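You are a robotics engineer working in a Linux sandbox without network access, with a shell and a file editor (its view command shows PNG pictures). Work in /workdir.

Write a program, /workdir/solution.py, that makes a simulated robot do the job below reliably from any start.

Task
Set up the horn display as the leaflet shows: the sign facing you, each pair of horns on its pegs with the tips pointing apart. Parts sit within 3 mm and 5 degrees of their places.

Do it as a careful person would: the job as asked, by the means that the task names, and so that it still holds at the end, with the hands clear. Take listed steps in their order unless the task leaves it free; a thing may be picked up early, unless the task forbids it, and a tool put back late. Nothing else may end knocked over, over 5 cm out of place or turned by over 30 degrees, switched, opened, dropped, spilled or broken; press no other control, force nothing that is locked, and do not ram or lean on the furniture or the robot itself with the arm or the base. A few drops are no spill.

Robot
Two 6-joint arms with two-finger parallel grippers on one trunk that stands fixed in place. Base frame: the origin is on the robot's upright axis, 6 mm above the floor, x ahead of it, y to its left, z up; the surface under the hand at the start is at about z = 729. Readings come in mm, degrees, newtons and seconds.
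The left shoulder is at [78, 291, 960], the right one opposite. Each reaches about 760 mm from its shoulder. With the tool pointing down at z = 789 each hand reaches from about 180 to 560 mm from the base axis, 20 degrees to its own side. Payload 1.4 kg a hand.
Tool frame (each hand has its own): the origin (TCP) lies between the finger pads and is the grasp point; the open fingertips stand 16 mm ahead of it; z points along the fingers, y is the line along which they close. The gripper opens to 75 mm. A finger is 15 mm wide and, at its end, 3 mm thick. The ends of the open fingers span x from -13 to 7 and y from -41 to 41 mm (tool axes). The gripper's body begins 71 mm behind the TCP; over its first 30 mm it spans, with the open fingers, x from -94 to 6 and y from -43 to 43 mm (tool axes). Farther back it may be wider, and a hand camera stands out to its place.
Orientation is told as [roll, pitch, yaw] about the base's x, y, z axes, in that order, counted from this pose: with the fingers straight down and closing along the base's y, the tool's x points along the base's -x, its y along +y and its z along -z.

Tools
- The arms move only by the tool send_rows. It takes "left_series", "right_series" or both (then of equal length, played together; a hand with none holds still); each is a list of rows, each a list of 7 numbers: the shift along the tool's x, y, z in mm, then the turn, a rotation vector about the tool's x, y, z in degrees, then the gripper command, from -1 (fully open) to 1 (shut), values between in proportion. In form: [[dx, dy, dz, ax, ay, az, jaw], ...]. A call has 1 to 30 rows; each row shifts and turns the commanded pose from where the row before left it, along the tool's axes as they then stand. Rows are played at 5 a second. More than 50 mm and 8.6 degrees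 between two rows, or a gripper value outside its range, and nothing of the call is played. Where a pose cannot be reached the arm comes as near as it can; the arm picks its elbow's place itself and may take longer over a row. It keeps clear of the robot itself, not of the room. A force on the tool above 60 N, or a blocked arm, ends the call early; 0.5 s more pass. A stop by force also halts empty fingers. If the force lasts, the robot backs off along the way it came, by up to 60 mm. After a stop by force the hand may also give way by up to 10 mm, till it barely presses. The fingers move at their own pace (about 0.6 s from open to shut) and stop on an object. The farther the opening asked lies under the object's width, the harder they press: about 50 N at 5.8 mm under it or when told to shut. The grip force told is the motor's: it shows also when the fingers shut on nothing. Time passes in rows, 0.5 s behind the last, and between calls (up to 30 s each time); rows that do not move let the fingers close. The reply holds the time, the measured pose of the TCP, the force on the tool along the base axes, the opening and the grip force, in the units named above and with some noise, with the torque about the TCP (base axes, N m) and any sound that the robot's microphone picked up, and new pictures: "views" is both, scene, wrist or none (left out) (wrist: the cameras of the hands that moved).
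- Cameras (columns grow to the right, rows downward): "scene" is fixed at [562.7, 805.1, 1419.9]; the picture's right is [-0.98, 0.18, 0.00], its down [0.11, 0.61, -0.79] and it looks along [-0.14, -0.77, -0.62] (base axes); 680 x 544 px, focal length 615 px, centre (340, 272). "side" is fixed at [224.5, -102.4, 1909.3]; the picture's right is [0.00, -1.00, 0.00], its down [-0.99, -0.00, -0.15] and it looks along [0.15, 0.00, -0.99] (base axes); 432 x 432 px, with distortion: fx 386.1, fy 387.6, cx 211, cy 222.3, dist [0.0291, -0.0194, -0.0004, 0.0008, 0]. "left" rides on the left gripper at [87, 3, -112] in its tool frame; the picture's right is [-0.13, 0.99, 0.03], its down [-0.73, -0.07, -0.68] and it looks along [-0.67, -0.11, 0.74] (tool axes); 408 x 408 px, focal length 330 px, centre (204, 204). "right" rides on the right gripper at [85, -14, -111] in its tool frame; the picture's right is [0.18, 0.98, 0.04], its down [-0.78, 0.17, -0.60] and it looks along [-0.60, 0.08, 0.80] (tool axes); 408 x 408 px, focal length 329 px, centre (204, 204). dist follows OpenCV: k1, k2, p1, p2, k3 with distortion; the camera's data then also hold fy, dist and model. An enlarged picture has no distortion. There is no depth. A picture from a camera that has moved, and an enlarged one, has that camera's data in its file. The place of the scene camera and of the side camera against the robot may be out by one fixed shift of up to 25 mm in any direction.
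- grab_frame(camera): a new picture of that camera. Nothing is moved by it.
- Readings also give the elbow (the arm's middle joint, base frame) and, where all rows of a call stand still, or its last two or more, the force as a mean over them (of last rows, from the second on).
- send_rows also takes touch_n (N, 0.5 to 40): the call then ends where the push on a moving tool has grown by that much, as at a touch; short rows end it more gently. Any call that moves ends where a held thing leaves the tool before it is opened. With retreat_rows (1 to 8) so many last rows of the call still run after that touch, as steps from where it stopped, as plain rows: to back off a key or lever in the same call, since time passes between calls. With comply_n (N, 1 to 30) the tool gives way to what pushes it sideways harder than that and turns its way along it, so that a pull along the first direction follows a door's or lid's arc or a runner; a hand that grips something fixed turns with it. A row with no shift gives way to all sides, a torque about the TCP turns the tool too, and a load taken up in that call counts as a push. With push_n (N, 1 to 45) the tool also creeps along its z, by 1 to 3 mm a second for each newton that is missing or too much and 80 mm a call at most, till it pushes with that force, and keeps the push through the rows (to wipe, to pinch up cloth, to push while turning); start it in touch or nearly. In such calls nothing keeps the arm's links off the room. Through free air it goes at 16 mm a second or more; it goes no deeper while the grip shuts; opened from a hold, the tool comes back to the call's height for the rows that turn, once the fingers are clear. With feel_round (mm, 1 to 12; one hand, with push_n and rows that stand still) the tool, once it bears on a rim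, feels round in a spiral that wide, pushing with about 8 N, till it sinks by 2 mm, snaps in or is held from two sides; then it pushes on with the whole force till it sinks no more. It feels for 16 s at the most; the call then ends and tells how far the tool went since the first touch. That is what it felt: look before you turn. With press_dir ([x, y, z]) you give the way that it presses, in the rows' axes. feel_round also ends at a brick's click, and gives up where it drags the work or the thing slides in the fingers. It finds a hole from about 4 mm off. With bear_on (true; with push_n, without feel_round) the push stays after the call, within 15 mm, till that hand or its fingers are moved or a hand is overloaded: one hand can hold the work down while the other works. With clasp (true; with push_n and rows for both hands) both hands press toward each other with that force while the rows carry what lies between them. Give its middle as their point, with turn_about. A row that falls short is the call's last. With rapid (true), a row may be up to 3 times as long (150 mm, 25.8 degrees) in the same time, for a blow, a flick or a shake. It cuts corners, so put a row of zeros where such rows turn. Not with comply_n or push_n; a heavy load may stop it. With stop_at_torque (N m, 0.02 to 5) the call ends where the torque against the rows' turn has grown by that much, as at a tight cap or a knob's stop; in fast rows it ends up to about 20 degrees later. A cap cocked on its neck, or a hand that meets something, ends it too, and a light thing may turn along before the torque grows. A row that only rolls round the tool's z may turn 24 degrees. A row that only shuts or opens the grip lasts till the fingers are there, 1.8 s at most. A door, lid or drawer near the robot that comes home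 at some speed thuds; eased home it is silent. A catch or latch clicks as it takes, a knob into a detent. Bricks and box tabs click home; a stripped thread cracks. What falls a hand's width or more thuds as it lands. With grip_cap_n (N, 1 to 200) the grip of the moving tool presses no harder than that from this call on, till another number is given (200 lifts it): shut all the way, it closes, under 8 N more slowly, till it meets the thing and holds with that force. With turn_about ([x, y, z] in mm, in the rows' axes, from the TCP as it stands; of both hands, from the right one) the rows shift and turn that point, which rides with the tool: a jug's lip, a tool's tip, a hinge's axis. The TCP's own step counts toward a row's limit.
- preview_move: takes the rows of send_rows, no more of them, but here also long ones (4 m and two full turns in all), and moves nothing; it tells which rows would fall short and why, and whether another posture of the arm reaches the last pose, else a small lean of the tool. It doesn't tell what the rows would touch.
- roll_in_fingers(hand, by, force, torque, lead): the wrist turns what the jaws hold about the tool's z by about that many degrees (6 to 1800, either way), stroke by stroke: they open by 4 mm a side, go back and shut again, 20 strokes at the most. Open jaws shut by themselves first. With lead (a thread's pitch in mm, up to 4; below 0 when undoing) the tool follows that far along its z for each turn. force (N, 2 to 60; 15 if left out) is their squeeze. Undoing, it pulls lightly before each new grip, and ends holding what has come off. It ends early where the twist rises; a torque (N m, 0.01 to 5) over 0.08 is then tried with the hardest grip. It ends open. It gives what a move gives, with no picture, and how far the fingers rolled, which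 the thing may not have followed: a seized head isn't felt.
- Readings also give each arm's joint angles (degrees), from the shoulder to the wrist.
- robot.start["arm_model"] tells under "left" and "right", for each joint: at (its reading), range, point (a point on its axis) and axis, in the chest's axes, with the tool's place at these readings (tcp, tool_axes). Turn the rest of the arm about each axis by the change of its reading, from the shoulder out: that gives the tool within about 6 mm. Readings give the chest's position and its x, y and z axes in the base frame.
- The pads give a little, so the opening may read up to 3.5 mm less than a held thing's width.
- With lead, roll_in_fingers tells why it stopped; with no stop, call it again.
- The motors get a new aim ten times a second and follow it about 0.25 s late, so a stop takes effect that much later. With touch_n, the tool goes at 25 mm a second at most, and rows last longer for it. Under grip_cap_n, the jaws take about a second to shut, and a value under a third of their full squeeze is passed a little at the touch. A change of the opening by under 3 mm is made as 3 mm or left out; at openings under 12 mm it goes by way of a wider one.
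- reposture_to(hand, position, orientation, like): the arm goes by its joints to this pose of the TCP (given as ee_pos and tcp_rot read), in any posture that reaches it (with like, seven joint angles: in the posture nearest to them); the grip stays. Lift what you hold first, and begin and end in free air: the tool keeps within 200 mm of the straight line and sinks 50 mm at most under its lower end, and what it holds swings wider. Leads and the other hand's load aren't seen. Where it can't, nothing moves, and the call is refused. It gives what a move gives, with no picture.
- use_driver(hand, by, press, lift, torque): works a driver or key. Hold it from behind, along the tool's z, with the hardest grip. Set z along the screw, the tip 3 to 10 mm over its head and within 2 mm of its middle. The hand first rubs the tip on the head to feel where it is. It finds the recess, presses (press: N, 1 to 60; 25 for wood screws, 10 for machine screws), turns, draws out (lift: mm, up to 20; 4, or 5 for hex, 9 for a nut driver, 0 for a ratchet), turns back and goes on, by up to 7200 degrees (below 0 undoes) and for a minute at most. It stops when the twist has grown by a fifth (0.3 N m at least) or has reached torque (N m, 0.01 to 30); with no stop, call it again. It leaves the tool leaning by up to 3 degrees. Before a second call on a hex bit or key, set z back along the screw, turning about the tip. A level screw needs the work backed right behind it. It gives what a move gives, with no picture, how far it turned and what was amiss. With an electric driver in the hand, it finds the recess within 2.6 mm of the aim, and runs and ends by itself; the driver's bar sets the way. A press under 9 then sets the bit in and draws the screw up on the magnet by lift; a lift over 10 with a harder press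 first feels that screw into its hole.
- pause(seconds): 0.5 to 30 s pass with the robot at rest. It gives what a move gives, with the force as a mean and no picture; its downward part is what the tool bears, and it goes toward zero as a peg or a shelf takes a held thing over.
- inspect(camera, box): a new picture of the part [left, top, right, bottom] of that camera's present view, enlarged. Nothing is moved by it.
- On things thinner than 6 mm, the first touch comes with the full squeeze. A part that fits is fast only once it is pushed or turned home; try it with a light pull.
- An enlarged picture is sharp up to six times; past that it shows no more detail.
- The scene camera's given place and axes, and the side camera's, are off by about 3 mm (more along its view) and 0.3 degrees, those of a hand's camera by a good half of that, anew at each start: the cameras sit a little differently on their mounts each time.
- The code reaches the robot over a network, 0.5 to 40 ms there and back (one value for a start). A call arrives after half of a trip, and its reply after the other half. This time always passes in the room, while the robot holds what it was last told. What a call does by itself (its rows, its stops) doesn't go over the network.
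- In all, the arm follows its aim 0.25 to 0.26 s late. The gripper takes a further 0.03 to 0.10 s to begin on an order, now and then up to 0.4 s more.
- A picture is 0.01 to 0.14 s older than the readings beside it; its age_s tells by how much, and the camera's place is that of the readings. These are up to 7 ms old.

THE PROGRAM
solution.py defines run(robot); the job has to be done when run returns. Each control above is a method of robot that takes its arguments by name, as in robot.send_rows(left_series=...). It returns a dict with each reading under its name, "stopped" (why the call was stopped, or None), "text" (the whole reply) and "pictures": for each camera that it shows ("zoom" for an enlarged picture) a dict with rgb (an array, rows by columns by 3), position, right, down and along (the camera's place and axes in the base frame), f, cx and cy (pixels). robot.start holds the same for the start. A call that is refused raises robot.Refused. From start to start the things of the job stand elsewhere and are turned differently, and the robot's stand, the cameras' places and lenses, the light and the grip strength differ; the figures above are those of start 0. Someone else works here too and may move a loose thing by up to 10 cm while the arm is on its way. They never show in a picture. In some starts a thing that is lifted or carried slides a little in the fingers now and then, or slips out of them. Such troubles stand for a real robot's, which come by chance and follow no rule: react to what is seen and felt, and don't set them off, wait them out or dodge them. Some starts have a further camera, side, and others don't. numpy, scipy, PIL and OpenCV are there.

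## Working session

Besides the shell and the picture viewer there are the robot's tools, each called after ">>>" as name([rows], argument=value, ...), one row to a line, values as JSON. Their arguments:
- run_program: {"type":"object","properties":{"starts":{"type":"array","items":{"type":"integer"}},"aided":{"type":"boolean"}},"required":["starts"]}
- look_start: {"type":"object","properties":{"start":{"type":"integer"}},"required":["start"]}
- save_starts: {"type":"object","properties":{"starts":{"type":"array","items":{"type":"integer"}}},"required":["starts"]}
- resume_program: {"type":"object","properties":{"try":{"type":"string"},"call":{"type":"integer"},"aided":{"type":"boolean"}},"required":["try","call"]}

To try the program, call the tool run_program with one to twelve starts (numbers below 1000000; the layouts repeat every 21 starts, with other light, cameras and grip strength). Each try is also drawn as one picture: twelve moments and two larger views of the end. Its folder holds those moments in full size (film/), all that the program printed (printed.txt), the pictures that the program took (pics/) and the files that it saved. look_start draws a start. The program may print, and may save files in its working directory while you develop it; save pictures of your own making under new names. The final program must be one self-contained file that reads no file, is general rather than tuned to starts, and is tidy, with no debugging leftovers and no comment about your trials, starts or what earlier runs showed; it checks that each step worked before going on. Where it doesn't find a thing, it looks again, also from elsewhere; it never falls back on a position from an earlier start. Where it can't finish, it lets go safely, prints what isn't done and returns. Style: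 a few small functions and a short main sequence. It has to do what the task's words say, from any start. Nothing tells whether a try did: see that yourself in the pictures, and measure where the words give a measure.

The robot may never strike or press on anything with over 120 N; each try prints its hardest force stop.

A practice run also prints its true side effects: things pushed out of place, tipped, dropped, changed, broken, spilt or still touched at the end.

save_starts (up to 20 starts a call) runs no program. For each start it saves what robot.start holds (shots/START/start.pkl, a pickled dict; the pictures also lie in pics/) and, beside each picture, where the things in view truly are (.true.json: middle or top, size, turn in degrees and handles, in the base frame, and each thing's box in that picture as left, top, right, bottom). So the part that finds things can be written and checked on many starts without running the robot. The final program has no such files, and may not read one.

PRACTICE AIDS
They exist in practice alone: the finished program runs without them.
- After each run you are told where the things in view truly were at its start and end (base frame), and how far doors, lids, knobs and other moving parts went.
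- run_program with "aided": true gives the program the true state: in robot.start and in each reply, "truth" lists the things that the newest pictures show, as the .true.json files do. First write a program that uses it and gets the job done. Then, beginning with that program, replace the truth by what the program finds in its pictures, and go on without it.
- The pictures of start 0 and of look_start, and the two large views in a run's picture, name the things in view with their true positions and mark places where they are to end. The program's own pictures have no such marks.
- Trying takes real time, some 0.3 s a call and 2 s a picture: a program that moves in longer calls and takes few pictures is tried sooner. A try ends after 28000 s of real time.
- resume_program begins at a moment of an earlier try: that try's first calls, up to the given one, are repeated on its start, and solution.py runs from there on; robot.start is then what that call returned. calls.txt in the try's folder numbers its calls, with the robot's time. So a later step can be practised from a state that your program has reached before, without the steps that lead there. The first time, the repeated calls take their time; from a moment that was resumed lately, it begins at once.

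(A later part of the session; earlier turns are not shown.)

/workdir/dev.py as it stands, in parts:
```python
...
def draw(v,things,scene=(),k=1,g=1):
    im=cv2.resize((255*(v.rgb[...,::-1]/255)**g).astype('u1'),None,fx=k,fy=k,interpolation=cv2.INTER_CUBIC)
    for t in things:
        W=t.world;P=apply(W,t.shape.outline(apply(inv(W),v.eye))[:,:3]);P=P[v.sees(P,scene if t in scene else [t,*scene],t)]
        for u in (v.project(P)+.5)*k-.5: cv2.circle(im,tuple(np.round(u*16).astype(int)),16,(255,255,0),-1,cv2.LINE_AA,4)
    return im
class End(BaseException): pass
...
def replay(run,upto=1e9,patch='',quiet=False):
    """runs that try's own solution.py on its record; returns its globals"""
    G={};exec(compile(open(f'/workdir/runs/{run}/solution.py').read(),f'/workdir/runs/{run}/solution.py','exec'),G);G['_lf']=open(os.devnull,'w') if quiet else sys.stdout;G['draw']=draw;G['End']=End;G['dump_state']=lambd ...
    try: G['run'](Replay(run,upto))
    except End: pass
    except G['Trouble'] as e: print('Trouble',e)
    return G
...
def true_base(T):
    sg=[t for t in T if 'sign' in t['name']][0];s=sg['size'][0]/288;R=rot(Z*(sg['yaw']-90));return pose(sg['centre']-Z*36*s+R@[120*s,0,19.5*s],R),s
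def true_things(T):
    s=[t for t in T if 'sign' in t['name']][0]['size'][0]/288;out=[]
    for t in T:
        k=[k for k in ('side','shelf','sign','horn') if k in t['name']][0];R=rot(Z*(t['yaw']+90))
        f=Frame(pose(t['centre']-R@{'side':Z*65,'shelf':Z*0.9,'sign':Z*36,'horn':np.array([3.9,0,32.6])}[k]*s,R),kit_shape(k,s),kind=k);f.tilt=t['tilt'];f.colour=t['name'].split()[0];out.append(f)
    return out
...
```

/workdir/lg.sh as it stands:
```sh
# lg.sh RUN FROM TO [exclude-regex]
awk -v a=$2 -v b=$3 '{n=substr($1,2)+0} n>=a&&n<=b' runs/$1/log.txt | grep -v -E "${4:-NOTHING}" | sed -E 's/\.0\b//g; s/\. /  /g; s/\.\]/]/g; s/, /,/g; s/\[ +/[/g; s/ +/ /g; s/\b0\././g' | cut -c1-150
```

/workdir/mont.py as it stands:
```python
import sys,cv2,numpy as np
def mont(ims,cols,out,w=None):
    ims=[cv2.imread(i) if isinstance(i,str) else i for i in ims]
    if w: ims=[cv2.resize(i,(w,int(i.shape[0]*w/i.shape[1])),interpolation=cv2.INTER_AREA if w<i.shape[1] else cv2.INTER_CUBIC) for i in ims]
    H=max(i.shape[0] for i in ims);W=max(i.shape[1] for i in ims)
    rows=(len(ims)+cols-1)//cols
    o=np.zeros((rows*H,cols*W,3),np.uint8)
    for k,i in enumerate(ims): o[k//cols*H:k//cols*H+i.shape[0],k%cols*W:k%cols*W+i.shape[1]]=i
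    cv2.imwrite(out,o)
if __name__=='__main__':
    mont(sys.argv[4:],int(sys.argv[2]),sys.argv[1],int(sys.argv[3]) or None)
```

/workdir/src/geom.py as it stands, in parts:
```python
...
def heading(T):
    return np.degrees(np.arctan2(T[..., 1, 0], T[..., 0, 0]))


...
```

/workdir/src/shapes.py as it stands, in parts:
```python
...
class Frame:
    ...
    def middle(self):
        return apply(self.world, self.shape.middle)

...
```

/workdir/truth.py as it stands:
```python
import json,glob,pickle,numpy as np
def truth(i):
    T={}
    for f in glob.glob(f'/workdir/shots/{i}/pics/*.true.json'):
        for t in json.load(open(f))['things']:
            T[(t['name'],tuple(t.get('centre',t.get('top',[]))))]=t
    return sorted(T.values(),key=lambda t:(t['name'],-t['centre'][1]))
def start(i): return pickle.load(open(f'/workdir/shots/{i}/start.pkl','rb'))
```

```bash
cd /workdir && cat devwrap.py && for s in 28 35; do echo == $s; cat runs/023_start$s/printed.txt | head -20; bash lg.sh 023_start$s 0 140 | head -30; done
```

```text
# ---- development wrapper: records every call so that the try can be replayed offline
import pickle as _pk, time as _tm, traceback as _tb, os as _os
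cv2.setNumThreads(1)
np.set_printoptions(precision=1,suppress=True,linewidth=200)
_lf=None
def log(*a):
    global _lf
    if _lf is None: _lf=open('log.txt','w')
    print('[%d]'%REC.n,*[round(float(x),2) if isinstance(x,(float,np.floating)) else x for x in a],file=_lf,flush=True)
class Rec:
    def __init__(s,robot):
        s.robot=robot;s.start=robot.start;s.Refused=robot.Refused;s.n=0;s.f=open('rec.pkl','wb');_pk.dump(robot.start,s.f);s.last=robot.start;s.truth=robot.start.get('truth')
    def __getattr__(s,name):
        def call(**k):
            try: r=getattr(s.robot,name)(**k)
            except s.Refused as e:
                _pk.dump((name,k,str(e)),s.f);s.f.flush();log('REFUSED',e);raise
            s.n+=1
            d=dict(r);d['pictures']={c:{**p,'rgb':cv2.imencode('.png',p['rgb'],[16,1])[1]} for c,p in r.get('pictures',{}).items()}
            _pk.dump((name,k,d),s.f);s.f.flush()
            if 'time_s' in r: s.last=r
            if r.get('truth'): s.truth=r['truth']
            return r
        return call
def run(robot):
    global REC
    REC=robot if type(robot).__name__=='Replay' else Rec(robot);t=_tm.time()
    try: main(REC)
    except Exception:
        if type(robot).__name__=='Replay': raise
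        log(_tb.format_exc());print(_tb.format_exc()[-400:])
    import resource
    print('calls',REC.n,'real %.0f cpu %.0f MB %.0f'%(_tm.time()-t,_tm.process_time(),resource.getrusage(0).ru_maxrss/1e3))

def dump_state(cell,name,**extra):
    import sys,types
    def fr(f): return dict(T=f.T,kind=f.kind,colour=f.colour,parent=f.parent is not None,blocks=f.shape.blocks,edges=f.shape.edges)
    _pk.dump(dict(n=REC.n,scale=cell.scale,things=[fr(t) for t in cell.things],fixtures=[fr(t) for t in cell.fixtures],unknown=[fr(t) for t in cell.unknown],mounted=[cell.things.index(t) for t in cell.mounted],
       cameras=cell.cameras,bare=cell.bare_spots,arms=[(a.flaws,a.mount,a.told_mount) for a in cell.arms],pics={k:{**p,'rgb':p['rgb']*0} for k,p in cell.robot.start['pictures'].items()},**extra),open(name,'wb'))
def load_state(robot,path):
    d=_pk.load(open(path,'rb'));robot.start=dict(robot.start,pictures=d['pics'])
    if 'left_ee_pos' not in robot.start: robot.start=dict(robot.pause(seconds=0.5),pictures=d['pics'])
    cell=Cell(robot);cell.scale=d['scale'];cell.cameras=d['cameras'];cell.bare_spots=d['bare']
    def fr(f):
        t=Frame(f['T'],cell.shape(f['kind']) if f['kind'] in('base',*KIT) else Shape(f['blocks'],f['edges']),cell.base if f['parent'] else None,f['kind']);t.colour=f['colour'];return t
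    cell.things=[fr(f) for f in d['things']];cell.base=cell.things[0];cell.fixtures=[fr(f) for f in d['fixtures']];cell.mat=cell.fixtures[-1];cell.unknown=[fr(f) for f in d['unknown']];cell.mounted=[cell.things[i] for i in d['mounted']]
    for a,(a.flaws,a.mount,a.told_mount) in zip(cell.arms,d['arms']): a.sense(a.sensed);a.rest_toward(cell.base.middle)
    return cell,d
def ft(a): return 'F%s g%.1f/%.0f lag%s'%(REC.last[a.hand+'_ft_force'],a.opening,REC.last[a.hand+'_grasp_force'],(a.sensed[:3,3]-a.aim[:3,3]))
def _draw(v,things,scene):
    im=np.ascontiguousarray((255*(v.rgb[...,::-1]/255)**.7).astype('u1'))
    for t in things:
        W=t.world;P=apply(W,t.shape.outline(apply(inv(W),v.eye))[:,:3]);P=P[v.sees(P,scene if t in scene else [t,*scene],t)]
        for u in v.project(P): cv2.circle(im,tuple(np.round(u*16).astype(int)),18,(255,255,0) if t is things[0] else (0,255,0),-1,cv2.LINE_AA,4)
    return cv2.resize(im,(im.shape[1]*408//im.shape[0],408),interpolation=cv2.INTER_AREA)
def show(views,things,cell):
    if not views: return
    ims=[_draw(v,things,cell.things) for v in views];ims=[np.pad(i,((0,0),(0,max(0,408-i.shape[1])),(0,0)))[:,(max(i.shape[1],408)-408)//2:][:,:408] for i in ims]
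    k=3 if len(ims)!=4 else 4;ims+=[ims[0]*0]*(-len(ims)%k if len(ims)>k else 0)
    d='/workdir/tmp/dbg' if type(REC).__name__=='Replay' else 'dbg';_os.makedirs(d,exist_ok=True)
    cv2.imwrite(d+'/%04d.jpg'%REC.n,np.vstack([np.hstack(ims[i:i+k]) for i in range(0,len(ims),k)]))
def judge(robot,colours):
    """aided runs only: true errors of the mounted parts"""
    T={}
    for c in robot.start['pictures']:
        for t in robot.grab_frame(camera=c).get('truth') or []: T[t['name'],tuple(t['centre'])]=t
    T=list(T.values());sd=sorted([t for t in T if 'side' in t['name']],key=lambda t:-t['centre'][1])
    if len(sd)<2: return
    _pk.dump(T,open('end.pkl','wb'))
    a,b=(np.array(t['centre']) for t in sd);s=norm(a-b)/2/SLOT_Y;h=np.degrees(np.arctan2(*(a-b)[1::-1]))-90
    B=pose((a+b)/2,rot(Z*h))@pose(-s*np.array([SLOT_X,0,64.8]));o=[]
    class C: base=Frame(B);scale=s
    for P in places(C,colours):
        P=P._replace(poses=B@P.poses);c=apply(P.poses[0],s*np.array({'side':Z*64.8,'shelf':Z*0.9,'sign':Z*36,'horn':[3.9,0,32.6]}[P.kind]))
        L=[t for t in T if P.kind in t['name'] and P.colour in t['name']]
        if not L: o.append('?');continue
        t=min(L,key=lambda t:norm(t['centre']-c));y=wrap(t['yaw']+90-heading(P.poses[0]));y=wrap(2*y)/2 if P.kind=='shelf' else y
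        o.append('%.0f/%.0f'%(norm(t['centre']-c),y)+('t%d'%t['tilt'])*(t['tilt']>0))
    print('TRUE',*o)
== 28
Not found: 1 of the side parts.
Not found: 1 of the side parts.
lours(tints, names)):
                                   ~~~~~~~~~~~~^^^^^^^^^^^^^^
  File "solution.py", line 1361, in name_colours
    misses = (np.reshape(tints, (-1, 1, 3)) - np.log([COLOURS[name] for name in names])) @ CONTRAST
              ~~~~~~~~~~~~~~~~~~~~~~~~~~~~~~^~~~~~~~~~~~~~~~~~~~~~~~~~~~~~~~~~~~~~~~~~~
ValueError: operands could not be broadcast together with shapes (0,1,3) (0,) 

calls 686 real 1070 cpu 162 MB 229
 File "solution.py",line 2214,in run
 try: main(REC)
 ~~~~^^^^^
 File "solution.py",line 2284,in main
 _run(robot)
 ~~~~^^^^^^^
 File "solution.py",line 2176,in run
 assemble(cell,wanted)
 ~~~~~~~~^^^^^^^^^^^^^^
 File "solution.py",line 2164,in assemble
 fill(cell,place)
 ~~~~^^^^^^^^^^^^^
 File "solution.py",line 2282,in fill
 _fill(cell,P)
 ~~~~~^^^^^^^^
 File "solution.py",line 2119,in fill
 thing,move = choose(cell,place)
 ~~~~~~^^^^^^^^^^^^^
 File "solution.py",line 2109,in choose
 find_again(cell,place.kind)
 ~~~~~~~~~~^^^^^^^^^^^^^^^^^^
 File "solution.py",line 1299,in find_again
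 colour_horns(cell,[s.view for s in sightings])
 ~~~~~~~~~~~~^^^^^^^^^^^^^^^^^^^^^^^^^^^^^^^^^^^
 File "solution.py",line 1375,in colour_horns
 for horn,colour in zip(horns,name_colours(tints,names)):
 ~~~~~~~~~~~~^^^^^^^^^^^^^^
 File "solution.py",line 1361,in name_colours
 misses = (np.reshape(tints,(-1,1,3)) - np.log([COLOURS[name] for name in names])) @ CONTRAST
 ~~~~~~~~~~~~~~~~~~~~~~~~~~~~~~^~~~~~~~~~~~~~~~~~~~~~~~~~~~~~~~~~~~~~~~~~~
== 35
Not found: 2 of the side parts.
Not found: 2 of the side parts.
lours(tints, names)):
                                   ~~~~~~~~~~~~^^^^^^^^^^^^^^
  File "solution.py", line 1361, in name_colours
    misses = (np.reshape(tints, (-1, 1, 3)) - np.log([COLOURS[name] for name in names])) @ CONTRAST
              ~~~~~~~~~~~~~~~~~~~~~~~~~~~~~~^~~~~~~~~~~~~~~~~~~~~~~~~~~~~~~~~~~~~~~~~~~
ValueError: operands could not be broadcast together with shapes (0,1,3) (0,) 

calls 668 real 1135 cpu 171 MB 234
 File "solution.py",line 2214,in run
 try: main(REC)
 ~~~~^^^^^
 File "solution.py",line 2284,in main
 _run(robot)
 ~~~~^^^^^^^
 File "solution.py",line 2176,in run
 assemble(cell,wanted)
 ~~~~~~~~^^^^^^^^^^^^^^
 File "solution.py",line 2164,in assemble
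 fill(cell,place)
 ~~~~^^^^^^^^^^^^^
 File "solution.py",line 2282,in fill
 _fill(cell,P)
 ~~~~~^^^^^^^^
 File "solution.py",line 2119,in fill
 thing,move = choose(cell,place)
 ~~~~~~^^^^^^^^^^^^^
 File "solution.py",line 2109,in choose
 find_again(cell,place.kind)
 ~~~~~~~~~~^^^^^^^^^^^^^^^^^^
 File "solution.py",line 1299,in find_again
 colour_horns(cell,[s.view for s in sightings])
 ~~~~~~~~~~~~^^^^^^^^^^^^^^^^^^^^^^^^^^^^^^^^^^^
 File "solution.py",line 1375,in colour_horns
 for horn,colour in zip(horns,name_colours(tints,names)):
 ~~~~~~~~~~~~^^^^^^^^^^^^^^
 File "solution.py",line 1361,in name_colours
 misses = (np.reshape(tints,(-1,1,3)) - np.log([COLOURS[name] for name in names])) @ CONTRAST
 ~~~~~~~~~~~~~~~~~~~~~~~~~~~~~~^~~~~~~~~~~~~~~~~~~~~~~~~~~~~~~~~~~~~~~~~~~
```

```bash
cd /workdir && cat src/vision.py
```

```text
# ---------------------------------------------------------------- measuring in pictures
def camera_pose(picture):
    u, _, v = np.linalg.svd(np.array([picture["right"], picture["down"], picture["along"]]).T)
    return pose(picture["position"], u @ v)


class View:
    """One picture, the frame of its camera, and the robot's parts that may hide things in it."""

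    def __init__(self, picture, camera, screens=()):
        self.rgb, self.camera, self.screens = picture["rgb"], camera, list(screens)
        self.f, self.centre = picture["f"], np.array([picture["cx"], picture["cy"]]) - 0.5
        self.size = np.array(self.rgb.shape[1::-1])

    @property
    def eye(self):
        return self.camera.world[:3, 3]

    def project(self, points):
        v = apply(inv(self.camera.world), points)
        return v[..., :2] / np.maximum(v[..., 2:], 1e-3) * self.f + self.centre

    def rays(self, pixels):
        v = (np.asarray(pixels) - self.centre) / self.f
        return np.concatenate([v, np.ones_like(v[..., :1])], -1) @ self.camera.world[:3, :3].T

    def window(self, points):
        """The box round the points that is worth enlarging: six times at most, all without points."""
        low, high = 0 * self.size, self.size
        if points is not None:
            pixels = np.clip(self.project(points), 0, self.size)
            half = self.size * np.clip((np.ptp(pixels, axis=0) / self.size).max() + 0.06, 1 / 6, 1) / 2
            middle = np.clip((pixels.min(0) + pixels.max(0)) / 2, half, self.size - half)
            low, high = middle - half, middle + half
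        return [round(float(edge)) for edge in (*low, *high)]

    def sees(self, points, things, own=None):
        """Which points lie in the picture with nothing before them."""
        pixels, eye = self.project(points), self.eye
        seen = ((pixels > 2) & (pixels < self.size - 3)).all(1)
        for thing in self.screens + list(things):
            back = inv(thing.world)
            grow = -0.05 if thing is own else 2.0 if thing in self.screens else 0.3
            seen[seen] = ~thing.shape.hides(apply(back, eye), apply(back, points[seen]), grow)
        return seen

    def sample(self, pixels, image=None):
        flat = np.clip(pixels, -9, 9999).astype(np.float32).reshape(-1, 2)
        grid = np.resize(flat, (len(flat) // 1000 + 1, 1000, 2))
        image = self.rgb if image is None else image
        out = cv2.remap(image, grid, None, cv2.INTER_LINEAR, borderMode=cv2.BORDER_REPLICATE)
        return out.reshape((-1,) + image.shape[2:])[:len(flat)].reshape(pixels.shape[:-1] + image.shape[2:])


CONTRAST = np.array([[0.33, 0.33, 0.33], [1.0, -1.0, 0.0], [0.5, 0.5, -1.0]], np.float32).T


def edge_peaks(view, pixels, normals, per_mm, reach, keep=5):
    """Offsets and strengths (0 to 1) of the clearest edges along each normal."""
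    stride = max(1.0, reach / 40)
    offsets = np.arange(-int(reach / stride) - 3, int(reach / stride) + 4) * stride
    along = normals[:, ::-1] * [1, -1] * np.clip(0.6 * per_mm, 1, 2)[:, None]
    taps = pixels[:, None] + offsets[:, None] * normals[:, None]
    profile = sum(view.sample(taps + along[:, None] * d).astype(np.float32) for d in range(-2, 3)) / 5
    slope = norm(ndimage.gaussian_filter1d(np.log(profile + 25) @ CONTRAST, 0.9, axis=1, order=1))
    before, mid, after = slope[:, 1:-3], slope[:, 2:-2], slope[:, 3:-1]
    peak = np.where((mid > before) & (mid >= after), mid, 0)
    place = offsets[2:-2] + stride * 0.5 * (after - before) / np.maximum(2 * mid - before - after, 1e-6)
    peak[peak < 0.4 * ndimage.maximum_filter1d(peak, 7, axis=1)] = 0
    best = np.argsort(-peak, 1)[:, :keep]
    peak = np.take_along_axis(peak, best, 1) ** 2
    noise = max(0.006, 2.5 * np.median(slope)) ** 2
    return np.where(peak > 0, np.take_along_axis(place, best, 1), 0), peak / (peak + noise)


def edge_terms(view, thing, scene, free, wide, slack):
    """For the thing's visible edge points: how they shift with the free frames, and edges nearby."""
    W, C = thing.world, view.camera.world
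    local = thing.shape.outline(apply(inv(W), view.eye))
    points = apply(W, local[:, :3])
    seen = view.sees(points, scene if thing in scene else [thing, *scene], thing)
    seen &= norm(np.cross(unit(points - view.eye), local[:, 3:] @ W[:3, :3].T)) > 0.2
    if not seen.any():
        return None
    points = points[seen]
    pixels = view.project(points)
    normals = unit(view.project(points + 0.1 * local[seen, 3:] @ W[:3, :3].T) - pixels)[:, ::-1] * [1, -1]
    per_mm = view.f / ((points - view.eye) @ C[:3, 2])
    pull = np.column_stack([normals, -(normals * (pixels - view.centre)).sum(1) / view.f])
    pull = per_mm[:, None] * pull @ C[:3, :3].T
    columns = []
    for frame, sigma in free.items():
        F = frame.world
        force = pull @ F[:3, :3] * (thing.rides_on(frame) - view.camera.rides_on(frame))
        columns.append(np.hstack([force, np.radians(np.cross(apply(inv(F), points), force))]) * sigma)
    J = np.hstack(columns)
    reach = min(5 + wide * np.percentile(norm(J), 90), 120)
    return (J, *edge_peaks(view, pixels, normals, per_mm, reach), np.hypot(0.5, max(thing.shape.rough, slack) * per_mm))


def best_guess(J, places, strengths, noise, guesses, moved, widths):
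    """Draw each guess to the nearest edges; returns the best, how firm it is, and how well each point then fits."""
    J, places, strengths, noise = (a.astype(np.float32) for a in (J, places.T, strengths.T, noise))
    for width in widths:
        spread = 1.5 * noise + np.float32(width) * norm(J)
        miss = (places[:, None] - guesses.astype(np.float32) @ J.T) / spread
        match = strengths[:, None] * np.exp(-0.5 * np.minimum(miss * miss, 30))
        total = match.sum(0) + 1e-9
        weight = total / (total + 0.3) / spread ** 2 / 2
        aim = (match * places[:, None]).sum(0) / total
        firmness = J.T * weight[:, None] @ J
        guesses = np.linalg.solve(firmness + np.eye(J.shape[1]), ((weight * aim) @ J - moved)[..., None])[..., 0]
    met = match.max(0)
    best = np.argmax(met.sum(1) - ((guesses + moved) ** 2).sum(1))
    return guesses[best], firmness[best], met[best]


def wide_guess(terms, tries, random):
    guesses = random.normal(size=(tries, terms[0].shape[1])) * (np.arange(tries) > 0)[:, None]
    return best_guess(*terms, guesses, 0, (0.5, 0.3, 0.2, 0.1, 0.05, 0.02, 0))


def guess_in_turn(groups, tries, random):
    """Match one thing in one picture after the other, each within the room that the earlier ones leave."""
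    size = groups[0][0].shape[1]
    mean, room = np.zeros(size), np.eye(size)
    for J, places, *others in sorted(groups, key=lambda group: -len(group[0]) * random.uniform(1, 3)):
        guess, firmness, met = wide_guess((J @ room, places - (J @ mean)[:, None], *others), tries, random)
        if met.sum() > 0.35 * len(met) + 3:
            gains, ways = np.linalg.eigh(firmness)
            mean, room = mean + room @ guess, room @ ways / np.sqrt(1 + abs(gains) / 20)
    return mean


def fit(views, things, free, scene=(), tries=24, slack=0.0):
    """Move the free frames, each within about its six sigmas, till the things' edges meet the pictures'.

    Returns for each thing the share of its visible edge points that were met, and their number.
    """
    start, random = {frame: frame.T for frame in free}, np.random.default_rng(0)
    moved = np.zeros(6 * len(free))
    for wide, widths in ((2.5, (0.04, 0.02, 0)), (0.3, (0.04, 0.02, 0.01, 0)), (0, (0, 0, 0))):
        found = [(i, edge_terms(view, thing, scene, free, wide, slack))
                 for view in views for i, thing in enumerate(things)]
        groups = [group for _, group in found if group]
        if not groups:
            return np.zeros((len(things), 2))
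        terms, guesses = [np.concatenate(column) for column in zip(*groups)], [0 * moved]
        if wide > 1:
            guesses = [wide_guess(terms, tries, random)[0]]
            guesses += [guess_in_turn(groups, tries, random) for _ in range(3 * (len(free) > 1 < tries))]
        guess, _, met = best_guess(*terms, np.array(guesses), moved, widths)
        moved += guess
        for (frame, sigma), change in zip(free.items(), moved.reshape(-1, 6)):
            frame.T = start[frame] @ step(change * sigma)
    owner = np.concatenate([np.full(len(group[0]), i) for i, group in found if group])
    count = np.bincount(owner, minlength=len(things))
    return np.column_stack([np.bincount(owner, met, len(things)) / np.maximum(count, 1), count])


def loose(mm, degrees):
    return np.array([mm] * 3 + [degrees] * 3, float)



# ---------------------------------------------------------------- searching in pictures
def edge_maps(view, scene, level, spread):
    """For eight directions of an edge: how much more clearly than usual one runs near each pixel.

    Pixels where the level is hidden by the scene tell nothing, nor does the picture's rim.
    """
    image = cv2.GaussianBlur(np.log(view.rgb + np.float32(25)) @ CONTRAST, (0, 0), 0.9)
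    dy, dx = np.gradient(image, axis=(0, 1))
    xx, xy, yy = (np.einsum("ijk,ijk->ij", a, b) for a, b in ((dx, dx), (dx, dy), (dy, dy)))
    power, angle = xx + yy, np.arctan2(2 * xy, xx - yy)
    strength = power / (power + 7 * np.exp(cv2.blur(np.log(power + 2e-6), (41, 41))))
    strength *= power > 0.6 * cv2.dilate(power, np.ones((3, 3)))
    pixels = np.stack(np.meshgrid(*(np.arange(3, size, 6) for size in view.size)), -1)
    rays = view.rays(pixels.reshape(-1, 2))
    depths = (level - view.eye[2]) / np.minimum(rays[:, 2], -0.05)
    free = view.sees(view.eye + rays * depths[:, None], scene) & (depths < 3.5 * view.f)
    free = cv2.resize(free.reshape(pixels.shape[:2]).astype(np.float32), tuple(view.size))
    free[[0, -1]] = free[:, [0, -1]] = 0
    wide = int(np.clip(round(spread * view.f / np.median(depths)), 1, 12))
    maps = []
    for direction in np.arange(8, dtype=np.float32) * np.float32(np.pi / 4):
        near = strength * np.maximum(np.cos(angle - direction), 0) ** 3
        near = cv2.blur(cv2.dilate(near, np.ones((wide | 1,) * 2)), (wide + 1 | 1,) * 2)
        maps.append((120 * free * (near - cv2.blur(near, (10 * wide + 11,) * 2))).astype(np.int8))
    return np.array(maps), free > 0.5


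def score_tile(view, maps, free, shape, stances, spots):
    """For each stance at each of some close spots: how much of its outline meets edges, and is in sight."""
    T = inv(view.camera.world) @ pose(spots.mean(0)) @ stances
    local = shape.sketches[np.argmax(unit(inv(T)[:, :3, 3] - shape.middle) @ SPHERE.T, 1)]
    points = apply(T, local[..., :3])
    across = np.cross(points, local[..., 3:] @ np.swapaxes(T[:, :3, :3], 1, 2))
    direction = np.round(np.arctan2(across[..., 1], across[..., 0]) * 8 / np.pi).astype(np.int32) % 8
    shifts = ((spots - spots.mean(0)) @ view.camera.world[:3, :3]).astype(np.float32)
    x, y, z = (points[..., i, None].astype(np.float32) + shifts[:, i] for i in range(3))
    gain = np.float32(view.f) / np.maximum(z, 1)
    column, row = (np.clip(v * gain + np.float32(c + 0.5), 0, int(n) - 1).astype(np.int32)
                   for v, c, n in zip((x, y), view.centre, view.size))
    pixels = row * free.shape[1] + column
    hits = maps.take(direction[..., None] * free.size + pixels).sum(1, dtype=np.int16) / 120
    return np.array([hits, free.take(pixels).sum(1, dtype=np.int16)]) / pixels.shape[1]


def search(views, shape, stances, tiles, scene=(), spread=4.0, most=8, variants=1):
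    """Poses at which the pictures seem to show the shape, the likeliest first."""
    height = apply(stances, [shape.middle])[:, 0, 2].mean() + 8
    totals = np.zeros((len(tiles), 2, len(stances), tiles.shape[1]), np.float16)
    for view in views:
        maps, free = edge_maps(view, scene, tiles[..., 2].mean() + height, spread)
        in_sight = view.sample(view.project(tiles + height * Z), free.view(np.uint8)).mean(1) > 0.15
        for i in np.flatnonzero(in_sight | (len(views) == 1)):
            totals[i] += score_tile(view, maps, free, shape, stances, tiles[i])
    found = []
    vacant = clearance(np.insert(tiles + 8 * Z, 3, 8, 2)[:, :, None], scene, 1.0) > 0
    for spots, (met, seen), allowed in zip(tiles, totals, vacant):
        scores = met / (seen + 2) * allowed
        for i in np.argsort(-scores.max(1))[:variants]:
            found.append((scores[i].max(), pose(spots[scores[i].argmax()]) @ stances[i]))
    return [T for _, T in sorted(found, key=lambda pair: -pair[0])[:most]]


def tiling(frame, x, y, pitch):
    """Spots so far apart over a rectangle in a frame, in square tiles of nine by nine."""
    side = 9 * pitch
    axes = [(a + b) / 2 + (np.arange(n) - (n - 1) / 2) * side for a, b in (x, y) for n in [int((b - a) / side) + 1]]
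    spots = box(*axes, [0])[:, None] + pitch * box(range(-4, 5), range(-4, 5), [0])
    return apply(frame, spots)


def spun(stances, headings):
    """Each stance turned about the vertical to each heading."""
    return (turn(np.outer(headings, Z))[:, None] @ np.reshape(stances, (-1, 4, 4))).reshape(-1, 4, 4)
```

```bash
cd /workdir && ls runs/023_start35/ runs/023_start35/film | head -40; python mont.py tmp/m.png 2 800 shots/35/pics/000_scene.png shots/28/pics/000_scene.png
```

```text
runs/023_start35/:
calls.txt
film
film.png
log.txt
pics
printed.txt
rec.pkl
solution.py
state383.pkl

runs/023_start35/film:
00_0s.png
01_41s.png
02_80s.png
03_105s.png
04_154s.png
05_244s.png
06_344s.png
07_482s.png
08_683s.png
09_807s.png
10_946s.png
11_1104s.png
```

View /workdir/tmp/m.png

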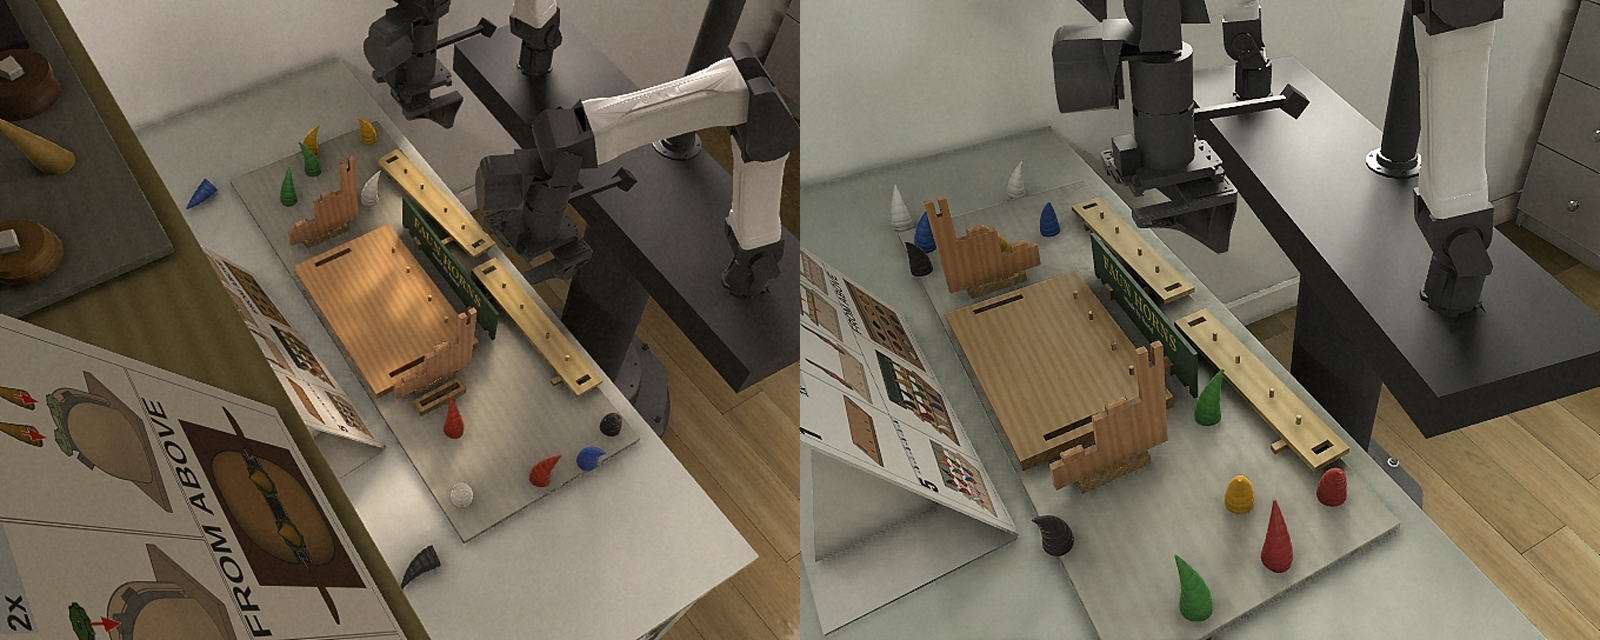

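```bash
cd /workdir && cat > tmp/a.py <<'E'
from truth import truth
for i in range(44):
    T=truth(i)
    sg=[t for t in T if 'sign' in t['name']][0];s=sg['size'][0]/288;mat=sg['centre'][2]-36*s
    print(i,i%21,'s%.3f'%s,[(round((t['centre'][2]-mat)/s,1),t['tilt'],round(t['yaw']-sg['yaw']),t['size']) for t in T if 'side' in t['name']],[(round((t['centre'][2]-mat)/s,1),t['tilt']) for t in T if 'shelf' in t['name']],sg['tilt'])
E
python - < tmp/a.py
```

```text
0 0 s1.038 [(79.3, 0, 0, [9.0, 138.0, 165.0]), (79.3, 0, 0, [9.0, 138.0, 165.0])] [(17.7, 0), (17.7, 0)] 0
1 1 s0.965 [(78.5, 0, 2, [8.0, 128.0, 153.0]), (78.5, 0, 0, [8.0, 128.0, 153.0])] [(17.4, 0), (17.4, 0)] 0
2 2 s0.976 [(79.0, 0, 0, [8.0, 129.0, 154.0]), (79.0, 0, 3, [8.0, 129.0, 154.0])] [(17.6, 0), (17.6, 0)] 0
3 3 s1.010 [(79.5, 0, 8, [9.0, 134.0, 160.0]), (79.5, 0, -3, [9.0, 134.0, 160.0])] [(18.2, 0), (18.2, 0)] 0
4 4 s0.965 [(79.5, 0, 0, [8.0, 128.0, 153.0]), (79.5, 0, 0, [8.0, 128.0, 153.0])] [(17.4, 0), (17.4, 0)] 0
5 5 s0.993 [(79.3, 0, 0, [9.0, 132.0, 157.0]), (79.3, 0, 8, [9.0, 132.0, 157.0])] [(17.9, 0), (17.9, 0)] 0
6 6 s1.017 [(79.2, 0, 0, [9.0, 135.0, 161.0]), (79.2, 0, 0, [9.0, 135.0, 161.0])] [(18.3, 0), (18.3, 0)] 0
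7 7 s1.000 [(79.0, 0, 0, [9.0, 133.0, 159.0]), (79.0, 0, -180, [9.0, 133.0, 159.0])] [(17.0, 0), (17.0, 0)] 0
8 8 s1.003 [(78.9, 0, 0, [9.0, 133.0, 159.0]), (78.9, 0, 0, [9.0, 133.0, 159.0])] [(17.1, 0), (17.1, 0)] 0
9 9 s1.038 [(79.3, 0, 0, [9.0, 137.0, 164.0]), (79.3, 0, 0, [9.0, 137.0, 164.0])] [(17.7, 0), (17.7, 0)] 0
10 10 s1.035 [(79.5, 0, 0, [9.0, 137.0, 164.0]), (79.5, 0, 0, [9.0, 137.0, 164.0])] [(17.6, 0), (17.6, 0)] 0
11 11 s1.014 [(79.4, 0, 0, [9.0, 134.0, 161.0]), (79.4, 0, 0, [9.0, 134.0, 161.0])] [(18.2, 0), (18.2, 0)] 0
12 12 s1.003 [(79.8, 0, 0, [9.0, 133.0, 159.0]), (79.8, 0, 0, [9.0, 133.0, 159.0])] [(18.1, 0), (18.1, 0)] 0
13 13 s0.969 [(79.4, 0, 0, [8.0, 128.0, 153.0]), (79.4, 0, 0, [8.0, 128.0, 153.0])] [(18.5, 0), (18.5, 0)] 0
14 14 s1.035 [(79.5, 0, -2, [9.0, 137.0, 164.0]), (79.5, 0, 0, [9.0, 137.0, 164.0])] [(17.6, 0), (17.6, 0)] 0
15 15 s0.993 [(79.3, 0, 0, [9.0, 132.0, 157.0]), (79.3, 0, 0, [9.0, 132.0, 157.0])] [(17.9, 0), (17.9, 0)] 0
16 16 s1.017 [(79.2, 0, 6, [9.0, 135.0, 161.0]), (79.2, 0, 0, [9.0, 135.0, 161.0])] [(17.3, 0), (17.3, 0)] 0
17 17 s0.986 [(79.6, 0, 0, [9.0, 131.0, 156.0]), (79.6, 0, 5, [9.0, 131.0, 156.0])] [(17.7, 0), (17.7, 0)] 0
18 18 s0.997 [(79.1, 0, 1, [9.0, 132.0, 158.0]), (79.1, 0, 0, [9.0, 132.0, 158.0])] [(17.9, 0), (17.9, 0)] 0
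19 19 s1.003 [(79.8, 0, 0, [9.0, 133.0, 159.0]), (79.8, 0, 0, [9.0, 133.0, 159.0])] [(18.1, 0), (18.1, 0)] 0
20 20 s0.969 [(78.3, 0, -6, [8.0, 128.0, 153.0]), (79.4, 0, -180, [8.0, 128.0, 153.0])] [(17.4, 0), (17.4, 0)] 0
21 0 s1.038 [(79.3, 0, 0, [9.0, 138.0, 165.0]), (79.3, 0, 0, [9.0, 138.0, 165.0])] [(17.7, 0), (17.7, 0)] 0
22 1 s0.965 [(78.5, 0, 2, [8.0, 128.0, 153.0]), (78.5, 0, 0, [8.0, 128.0, 153.0])] [(17.4, 0), (17.4, 0)] 0
23 2 s0.976 [(79.0, 0, 0, [8.0, 129.0, 154.0]), (79.0, 0, 3, [8.0, 129.0, 154.0])] [(17.6, 0), (17.6, 0)] 0
24 3 s1.010 [(79.5, 0, 8, [9.0, 134.0, 160.0]), (79.5, 0, -3, [9.0, 134.0, 160.0])] [(18.2, 0), (18.2, 0)] 0
25 4 s0.965 [(79.5, 0, 0, [8.0, 128.0, 153.0]), (79.5, 0, 0, [8.0, 128.0, 153.0])] [(17.4, 0), (17.4, 0)] 0
26 5 s0.993 [(79.3, 0, 0, [9.0, 132.0, 157.0]), (79.3, 0, 8, [9.0, 132.0, 157.0])] [(17.9, 0), (17.9, 0)] 0
27 6 s1.017 [(79.2, 0, 0, [9.0, 135.0, 161.0]), (79.2, 0, 0, [9.0, 135.0, 161.0])] [(18.3, 0), (18.3, 0)] 0
28 7 s1.000 [(79.0, 0, 0, [9.0, 133.0, 159.0]), (79.0, 0, -180, [9.0, 133.0, 159.0])] [(17.0, 0), (17.0, 0)] 0
29 8 s1.003 [(78.9, 0, 0, [9.0, 133.0, 159.0]), (78.9, 0, 0, [9.0, 133.0, 159.0])] [(17.1, 0), (17.1, 0)] 0
30 9 s1.038 [(79.3, 0, 0, [9.0, 137.0, 164.0]), (79.3, 0, 0, [9.0, 137.0, 164.0])] [(17.7, 0), (17.7, 0)] 0
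31 10 s1.035 [(79.5, 0, 0, [9.0, 137.0, 164.0]), (79.5, 0, 0, [9.0, 137.0, 164.0])] [(17.6, 0), (17.6, 0)] 0
32 11 s1.014 [(79.4, 0, 0, [9.0, 134.0, 161.0]), (79.4, 0, 0, [9.0, 134.0, 161.0])] [(18.2, 0), (18.2, 0)] 0
33 12 s1.003 [(79.8, 0, 0, [9.0, 133.0, 159.0]), (79.8, 0, 0, [9.0, 133.0, 159.0])] [(18.1, 0), (18.1, 0)] 0
34 13 s0.969 [(79.4, 0, 0, [8.0, 128.0, 153.0]), (79.4, 0, 0, [8.0, 128.0, 153.0])] [(18.5, 0), (18.5, 0)] 0
35 14 s1.035 [(79.5, 0, -2, [9.0, 137.0, 164.0]), (79.5, 0, 0, [9.0, 137.0, 164.0])] [(17.6, 0), (17.6, 0)] 0
36 15 s0.993 [(79.3, 0, 0, [9.0, 132.0, 157.0]), (79.3, 0, 0, [9.0, 132.0, 157.0])] [(17.9, 0), (17.9, 0)] 0
37 16 s1.017 [(79.2, 0, 6, [9.0, 135.0, 161.0]), (79.2, 0, 0, [9.0, 135.0, 161.0])] [(17.3, 0), (17.3, 0)] 0
38 17 s0.986 [(79.6, 0, 0, [9.0, 131.0, 156.0]), (79.6, 0, 5, [9.0, 131.0, 156.0])] [(17.7, 0), (17.7, 0)] 0
39 18 s0.997 [(79.1, 0, 1, [9.0, 132.0, 158.0]), (79.1, 0, 0, [9.0, 132.0, 158.0])] [(17.9, 0), (17.9, 0)] 0
40 19 s1.003 [(79.8, 0, 0, [9.0, 133.0, 159.0]), (79.8, 0, 0, [9.0, 133.0, 159.0])] [(18.1, 0), (18.1, 0)] 0
41 20 s0.969 [(78.3, 0, -6, [8.0, 128.0, 153.0]), (79.4, 0, -180, [8.0, 128.0, 153.0])] [(17.4, 0), (17.4, 0)] 0
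42 0 s1.038 [(79.3, 0, 0, [9.0, 138.0, 165.0]), (79.3, 0, 0, [9.0, 138.0, 165.0])] [(17.7, 0), (17.7, 0)] 0
43 1 s0.965 [(78.5, 0, 2, [8.0, 128.0, 153.0]), (78.5, 0, 0, [8.0, 128.0, 153.0])] [(17.4, 0), (17.4, 0)] 0
```

```bash
cd /workdir && cat src/calib.py
```

```text
# ---------------------------------------------------------------- calibrating on the base
def best_fit(views, shape, guesses, sigma, scene=()):
    """The best of some guessed poses after fitting, with the share of its edges that were met."""
    trials = [Frame(T, shape) for T in guesses]
    marks = [fit(views, [trial], {trial: sigma}, scene)[0] for trial in trials]
    shares = [share * count / (count + 10) for share, count in marks]
    return (trials[np.argmax(shares)].T, max(shares)) if trials else (None, 0.0)


def find_base(cell):
    """The base's rough pose, from the fixed cameras or else from the hands'."""
    shape, bench = base_shape(), pose((500, 0, 760))
    tiles, stances = tiling(bench, (-160, 160), (-340, 340), 8), spun(np.eye(4), range(-28, 29, 4))
    spots = [None] * len(cell.cameras) + [(0, y, 0) for y in (100, -100, 250, -250, 0, 0)]
    found = []
    for source, spot in zip(list(cell.cameras) + cell.arms * 3, spots):
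        if spot is None or face(cell, source, apply(bench, [spot]), 480):
            views = [cell.view(source, None if spot else tiles.reshape(-1, 3))]
            found.append(best_fit(views, shape, search(views, shape, stances, tiles, spread=9), (8, 8, 20, 1, 1, 2)))
            if found[-1][1] > 0.55:
                break
            if spot:
                rest(cell, source)
    T, share = max(found, key=lambda pair: pair[1])
    if share < 0.3:
        raise Trouble("the base was not found")
    cell.base = Frame(pose(T[:3, 3], rot(Z * heading(T))), shape, kind="base")
    cell.things, cell.mounted = [cell.base], [cell.base]


def apparent_base(cell, view):
    """Where the base seems to be to a camera whose own pose is only roughly known."""
    base = cell.base
    stances, tiles = spun(pose(R=base.T[:3, :3]), range(-9, 10, 3)), tiling(base.T, (-60, 60), (-60, 60), 5)
    guesses = [base.T] + search([view], base.shape, stances, tiles, spread=8, most=3)
    return best_fit([view], base.shape, guesses, (6, 6, 12, 3, 3, 2), cell.things[1:])[0]


class Sighting:
    """A hand camera's view with the arm's readings, and the directions in which it saw landmarks."""

    def __init__(self, cell, arm):
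        self.view, self.arm = cell.view(arm), arm
        self.sensed, self.posture, self.marks = arm.sensed, arm.posture, {}

    def measure(self, cell, thing, guess):
        seen, view = Frame(guess, thing.shape), self.view
        others = [other for other in cell.things if other is not thing]
        share, count = fit([view], [seen], {seen: loose(3, 0.5)}, others, 12)[0]
        points = thing.shape.outline(apply(inv(seen.T), view.eye))[:, :3]
        self.marks.pop(thing, None)
        if share > 0.42 and count > 0.3 * len(points):
            points = points[view.sees(apply(seen.T, points), others)]
            points = points[np.linspace(0, len(points) - 1, 12).astype(int)]
            self.marks[thing] = points / cell.scale, unit(apply(inv(view.camera.world) @ seen.T, points))


def adjust(cell, sightings):
    """Find the arms' flaws, the things' poses and the kit's scale that best explain the sightings."""
    poses = np.array([thing.T for thing in cell.things])
    data = [[np.array(column) for column in zip(*[(s.sensed, s.posture, cell.things.index(thing), *marks)
                                                  for s in sightings if s.arm is arm for thing, marks in s.marks.items()])]
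            for arm in cell.arms]

    def unpack(x):
        moves = x[49:].reshape(-1, 4)
        moved = pose(poses[:, :3, 3] + 50 * moves[:, :3], rot(10 * moves[:, 3:] * Z) @ poses[:, :3, :3])
        return x[:48].reshape(2, 4, 6) * FLAW_SIZES, 1 + 0.04 * x[48], moved

    def misses(x):
        (flaws, scale, moved), found = unpack(x), [x]
        for arm, own, columns in zip(cell.arms, flaws, data):
            if columns:
                sensed, postures, which, landmarks, rays = columns
                seen = apply(inv(arm.corrected(sensed, postures, own) @ arm.mount) @ moved[which], landmarks * scale)
                miss = (seen - rays * norm(seen)[..., None]).reshape(len(seen), -1) / 1.2
                found.append((miss / (1 + norm(miss)[:, None] ** 2 / 9) ** 0.35).ravel())
        return np.concatenate(found)

    known = np.r_[np.ravel([arm.flaws / np.maximum(FLAW_SIZES, 1e-9) for arm in cell.arms]), (cell.scale - 1) / 0.04]
    flaws, cell.scale, moved = unpack(optimize.least_squares(misses, np.r_[known, np.zeros(4 * len(poses))], max_nfev=12, ftol=1e-3).x)
    for thing, T in zip(cell.things, moved):
        thing.T, thing.shape = T, cell.shape(thing.kind)
    for arm, own in zip(cell.arms, flaws):
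        arm.flaws = own
        arm.sense(arm.sensed)
    for s in sightings:
        s.view.camera.parent.T = s.arm.corrected(s.sensed, s.posture, s.arm.flaws)


def refine(cell, sightings):
    """Measure every known thing anew in every sighting, and adjust to that."""
    for sighting, thing in itertools.product(sightings, cell.things):
        sighting.measure(cell, thing, thing.T)
    adjust(cell, sightings)


def calibrate_mount(arm, pictures):
    """Where the hand's camera truly sits, from the edges of the open fingers."""
    camera = Frame(arm.told_mount)
    fit([View(picture, camera) for picture in pictures], [Frame(np.eye(4), hand_shape(FULL_OPEN))],
        {camera: (2, 2, 3, 0.2, 0.2, 0.2)})
    arm.mount = camera.T


def calibrate_fixed_camera(cell, name):
    """Where a fixed camera truly is among the known things; it is given up if they can't be made out."""
    views = [cell.view(name, thing.corners) for thing in cell.things[:6]]
    pivot = Frame(cell.base.T)
    camera = Frame(inv(apparent_base(cell, cell.view(name, cell.base.middle + 250 * SPHERE))) @ cell.cameras[name], parent=pivot)
    for view in views:
        view.camera = camera
    for sigma in (loose(4, 1), loose(1.5, 0.3)):
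        marks = fit(views, cell.things, {pivot: sigma}, cell.things, 12)
    cell.cameras[name] = camera.world
    if marks.prod(1).sum() < 0.3 * marks[:, 1].sum() + 20:
        del cell.cameras[name]


def calibrate(cell):
    """Look at the base from many sides with each hand, and learn from that how the arms err."""
    sightings = []
    for arm in cell.arms:
        arm.set_jaw(FULL_OPEN)
        calibrate_mount(arm, [cell.robot.grab_frame(camera=arm.hand)["pictures"][arm.hand]])
        rest(cell, arm)
    find_base(cell)
    for arm in cell.arms:
        rest(cell, cell.other(arm))
        own = []
        for _ in range(12):
            points = apply(cell.base.T, cell.base.shape.edges[::8, :3] * [1, 1, 0] + Z)
            if sum(bool(s.marks) for s in own) < 8 and face(cell, arm, points, 340, [s.view for s in own]):
                own.append(Sighting(cell, arm))
                own[-1].measure(cell, cell.base, apparent_base(cell, own[-1].view))
                if len(own) % 3 == 0:
                    adjust(cell, sightings + own)
        if sum(bool(s.marks) for s in own) < 4:
            raise Trouble(f"the {arm.hand} hand's camera could not make out the base")
        sightings += own
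    adjust(cell, sightings)
    refine(cell, sightings)
    return sightings
```

```bash
cd /workdir && cat > tmp/a.py <<'E'
from dev import *
import sys
patch='''
_c=candidates
def candidates(cell,views,kind,tiles,wanted,variants=1):
    r=_c(cell,views,kind,tiles,wanted,variants)
    print(REC.n,kind,len(views),'scale',round(cell.scale,4),[(round(m,2),t.middle.round(),round(heading(t.T))) for m,t in r[:4]])
    if kind=='side':
        globals()['V']=views;globals()['R']=r;raise End()
    return r
'''
for s in (35,28):
    G=replay(f'023_start{s}',patch=patch)
    cell=G['cell'];T=truth(s)
    print('true',[(t.kind,t.middle.round(),round(heading(t.T))) for t in true_things(T) if t.kind!='horn'],true_base(T)[0][:3,3],true_base(T)[1],cell.base.T[:3,3])
    tr=[t for t in true_things(T) if t.kind!='horn']
    ims=[cv2.resize(draw(v,cell.things+[t for m,t in G['R'][:2]],g=.7),(340,340),interpolation=cv2.INTER_AREA) for v in G['V']]
    ims+=[ims[0]*0]*(-len(ims)%6)
    cv2.imwrite(f'tmp/m{s}.png',np.vstack([np.hstack(ims[i:i+6]) for i in range(0,len(ims),6)]))
E
time python - < tmp/a.py
```

```text
95 shelf 42 scale 1.0393 [(np.float64(0.57), array([349., 154., 761.]), 3), (np.float64(0.53), array([ 360., -169.,  762.]), 8), (np.float64(0.25), array([ 375., -281.,  762.]), 8), (np.float64(0.23), array([344., 249., 761.]), 3)]
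95 sign 42 scale 1.0393 [(np.float64(0.52), array([427.,  -5., 782.]), 2), (np.float64(0.26), array([ 396., -205.,  781.]), 8)]
95 side 42 scale 1.0393 [(np.float64(0.38), array([555., 168., 828.]), 180), (np.float64(0.37), array([ 572., -202.,  828.]), -178), (np.float64(0.28), array([ 389., -138.,  820.]), -82), (np.float64(0.26), array([ 521., -259.,  825.]), 114)]
true [('shelf', array([345., 155., 759.]), -177), ('shelf', array([ 357., -168.,  759.]), -172), ('sign', array([422.,  -5., 778.]), -178), ('side', array([550., 169., 823.]), 180), ('side', array([ 568., -199.,  823.]), -178)] [546.1  -0.7 760.9] 1.0347222222222223 [556.9  -2.1 765.1]
91 shelf 40 scale 1.0029 [(np.float64(0.58), array([290., 264., 768.]), 14), (np.float64(0.56), array([358., -65., 768.]), 14), (np.float64(0.21), array([363., -86., 768.]), 14)]
91 sign 40 scale 1.0029 [(np.float64(0.64), array([391., 114., 789.]), 11), (np.float64(0.31), array([ 433., -291.,  793.]), 101), (np.float64(0.2), array([264., 229., 778.]), 13)]
91 side 40 scale 1.0029 [(np.float64(0.4), array([483., 330., 832.]), -168), (np.float64(0.32), array([555., -49., 832.]), 11), (np.float64(0.23), array([450., 385., 831.]), -119), (np.float64(0.2), array([585., 447., 822.]), 68)]
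true [('shelf', array([288., 263., 768.]), -166), ('shelf', array([355., -65., 768.]), -166), ('sign', array([387., 113., 787.]), -169), ('side', array([481., 327., 830.]), -169), ('side', array([554., -50., 830.]), 11)] [504.8 135.9 770.5] 1.0 [512.8 138.  771.8]
real	0m34.699s
user	0m34.412s
sys	0m0.200s
```

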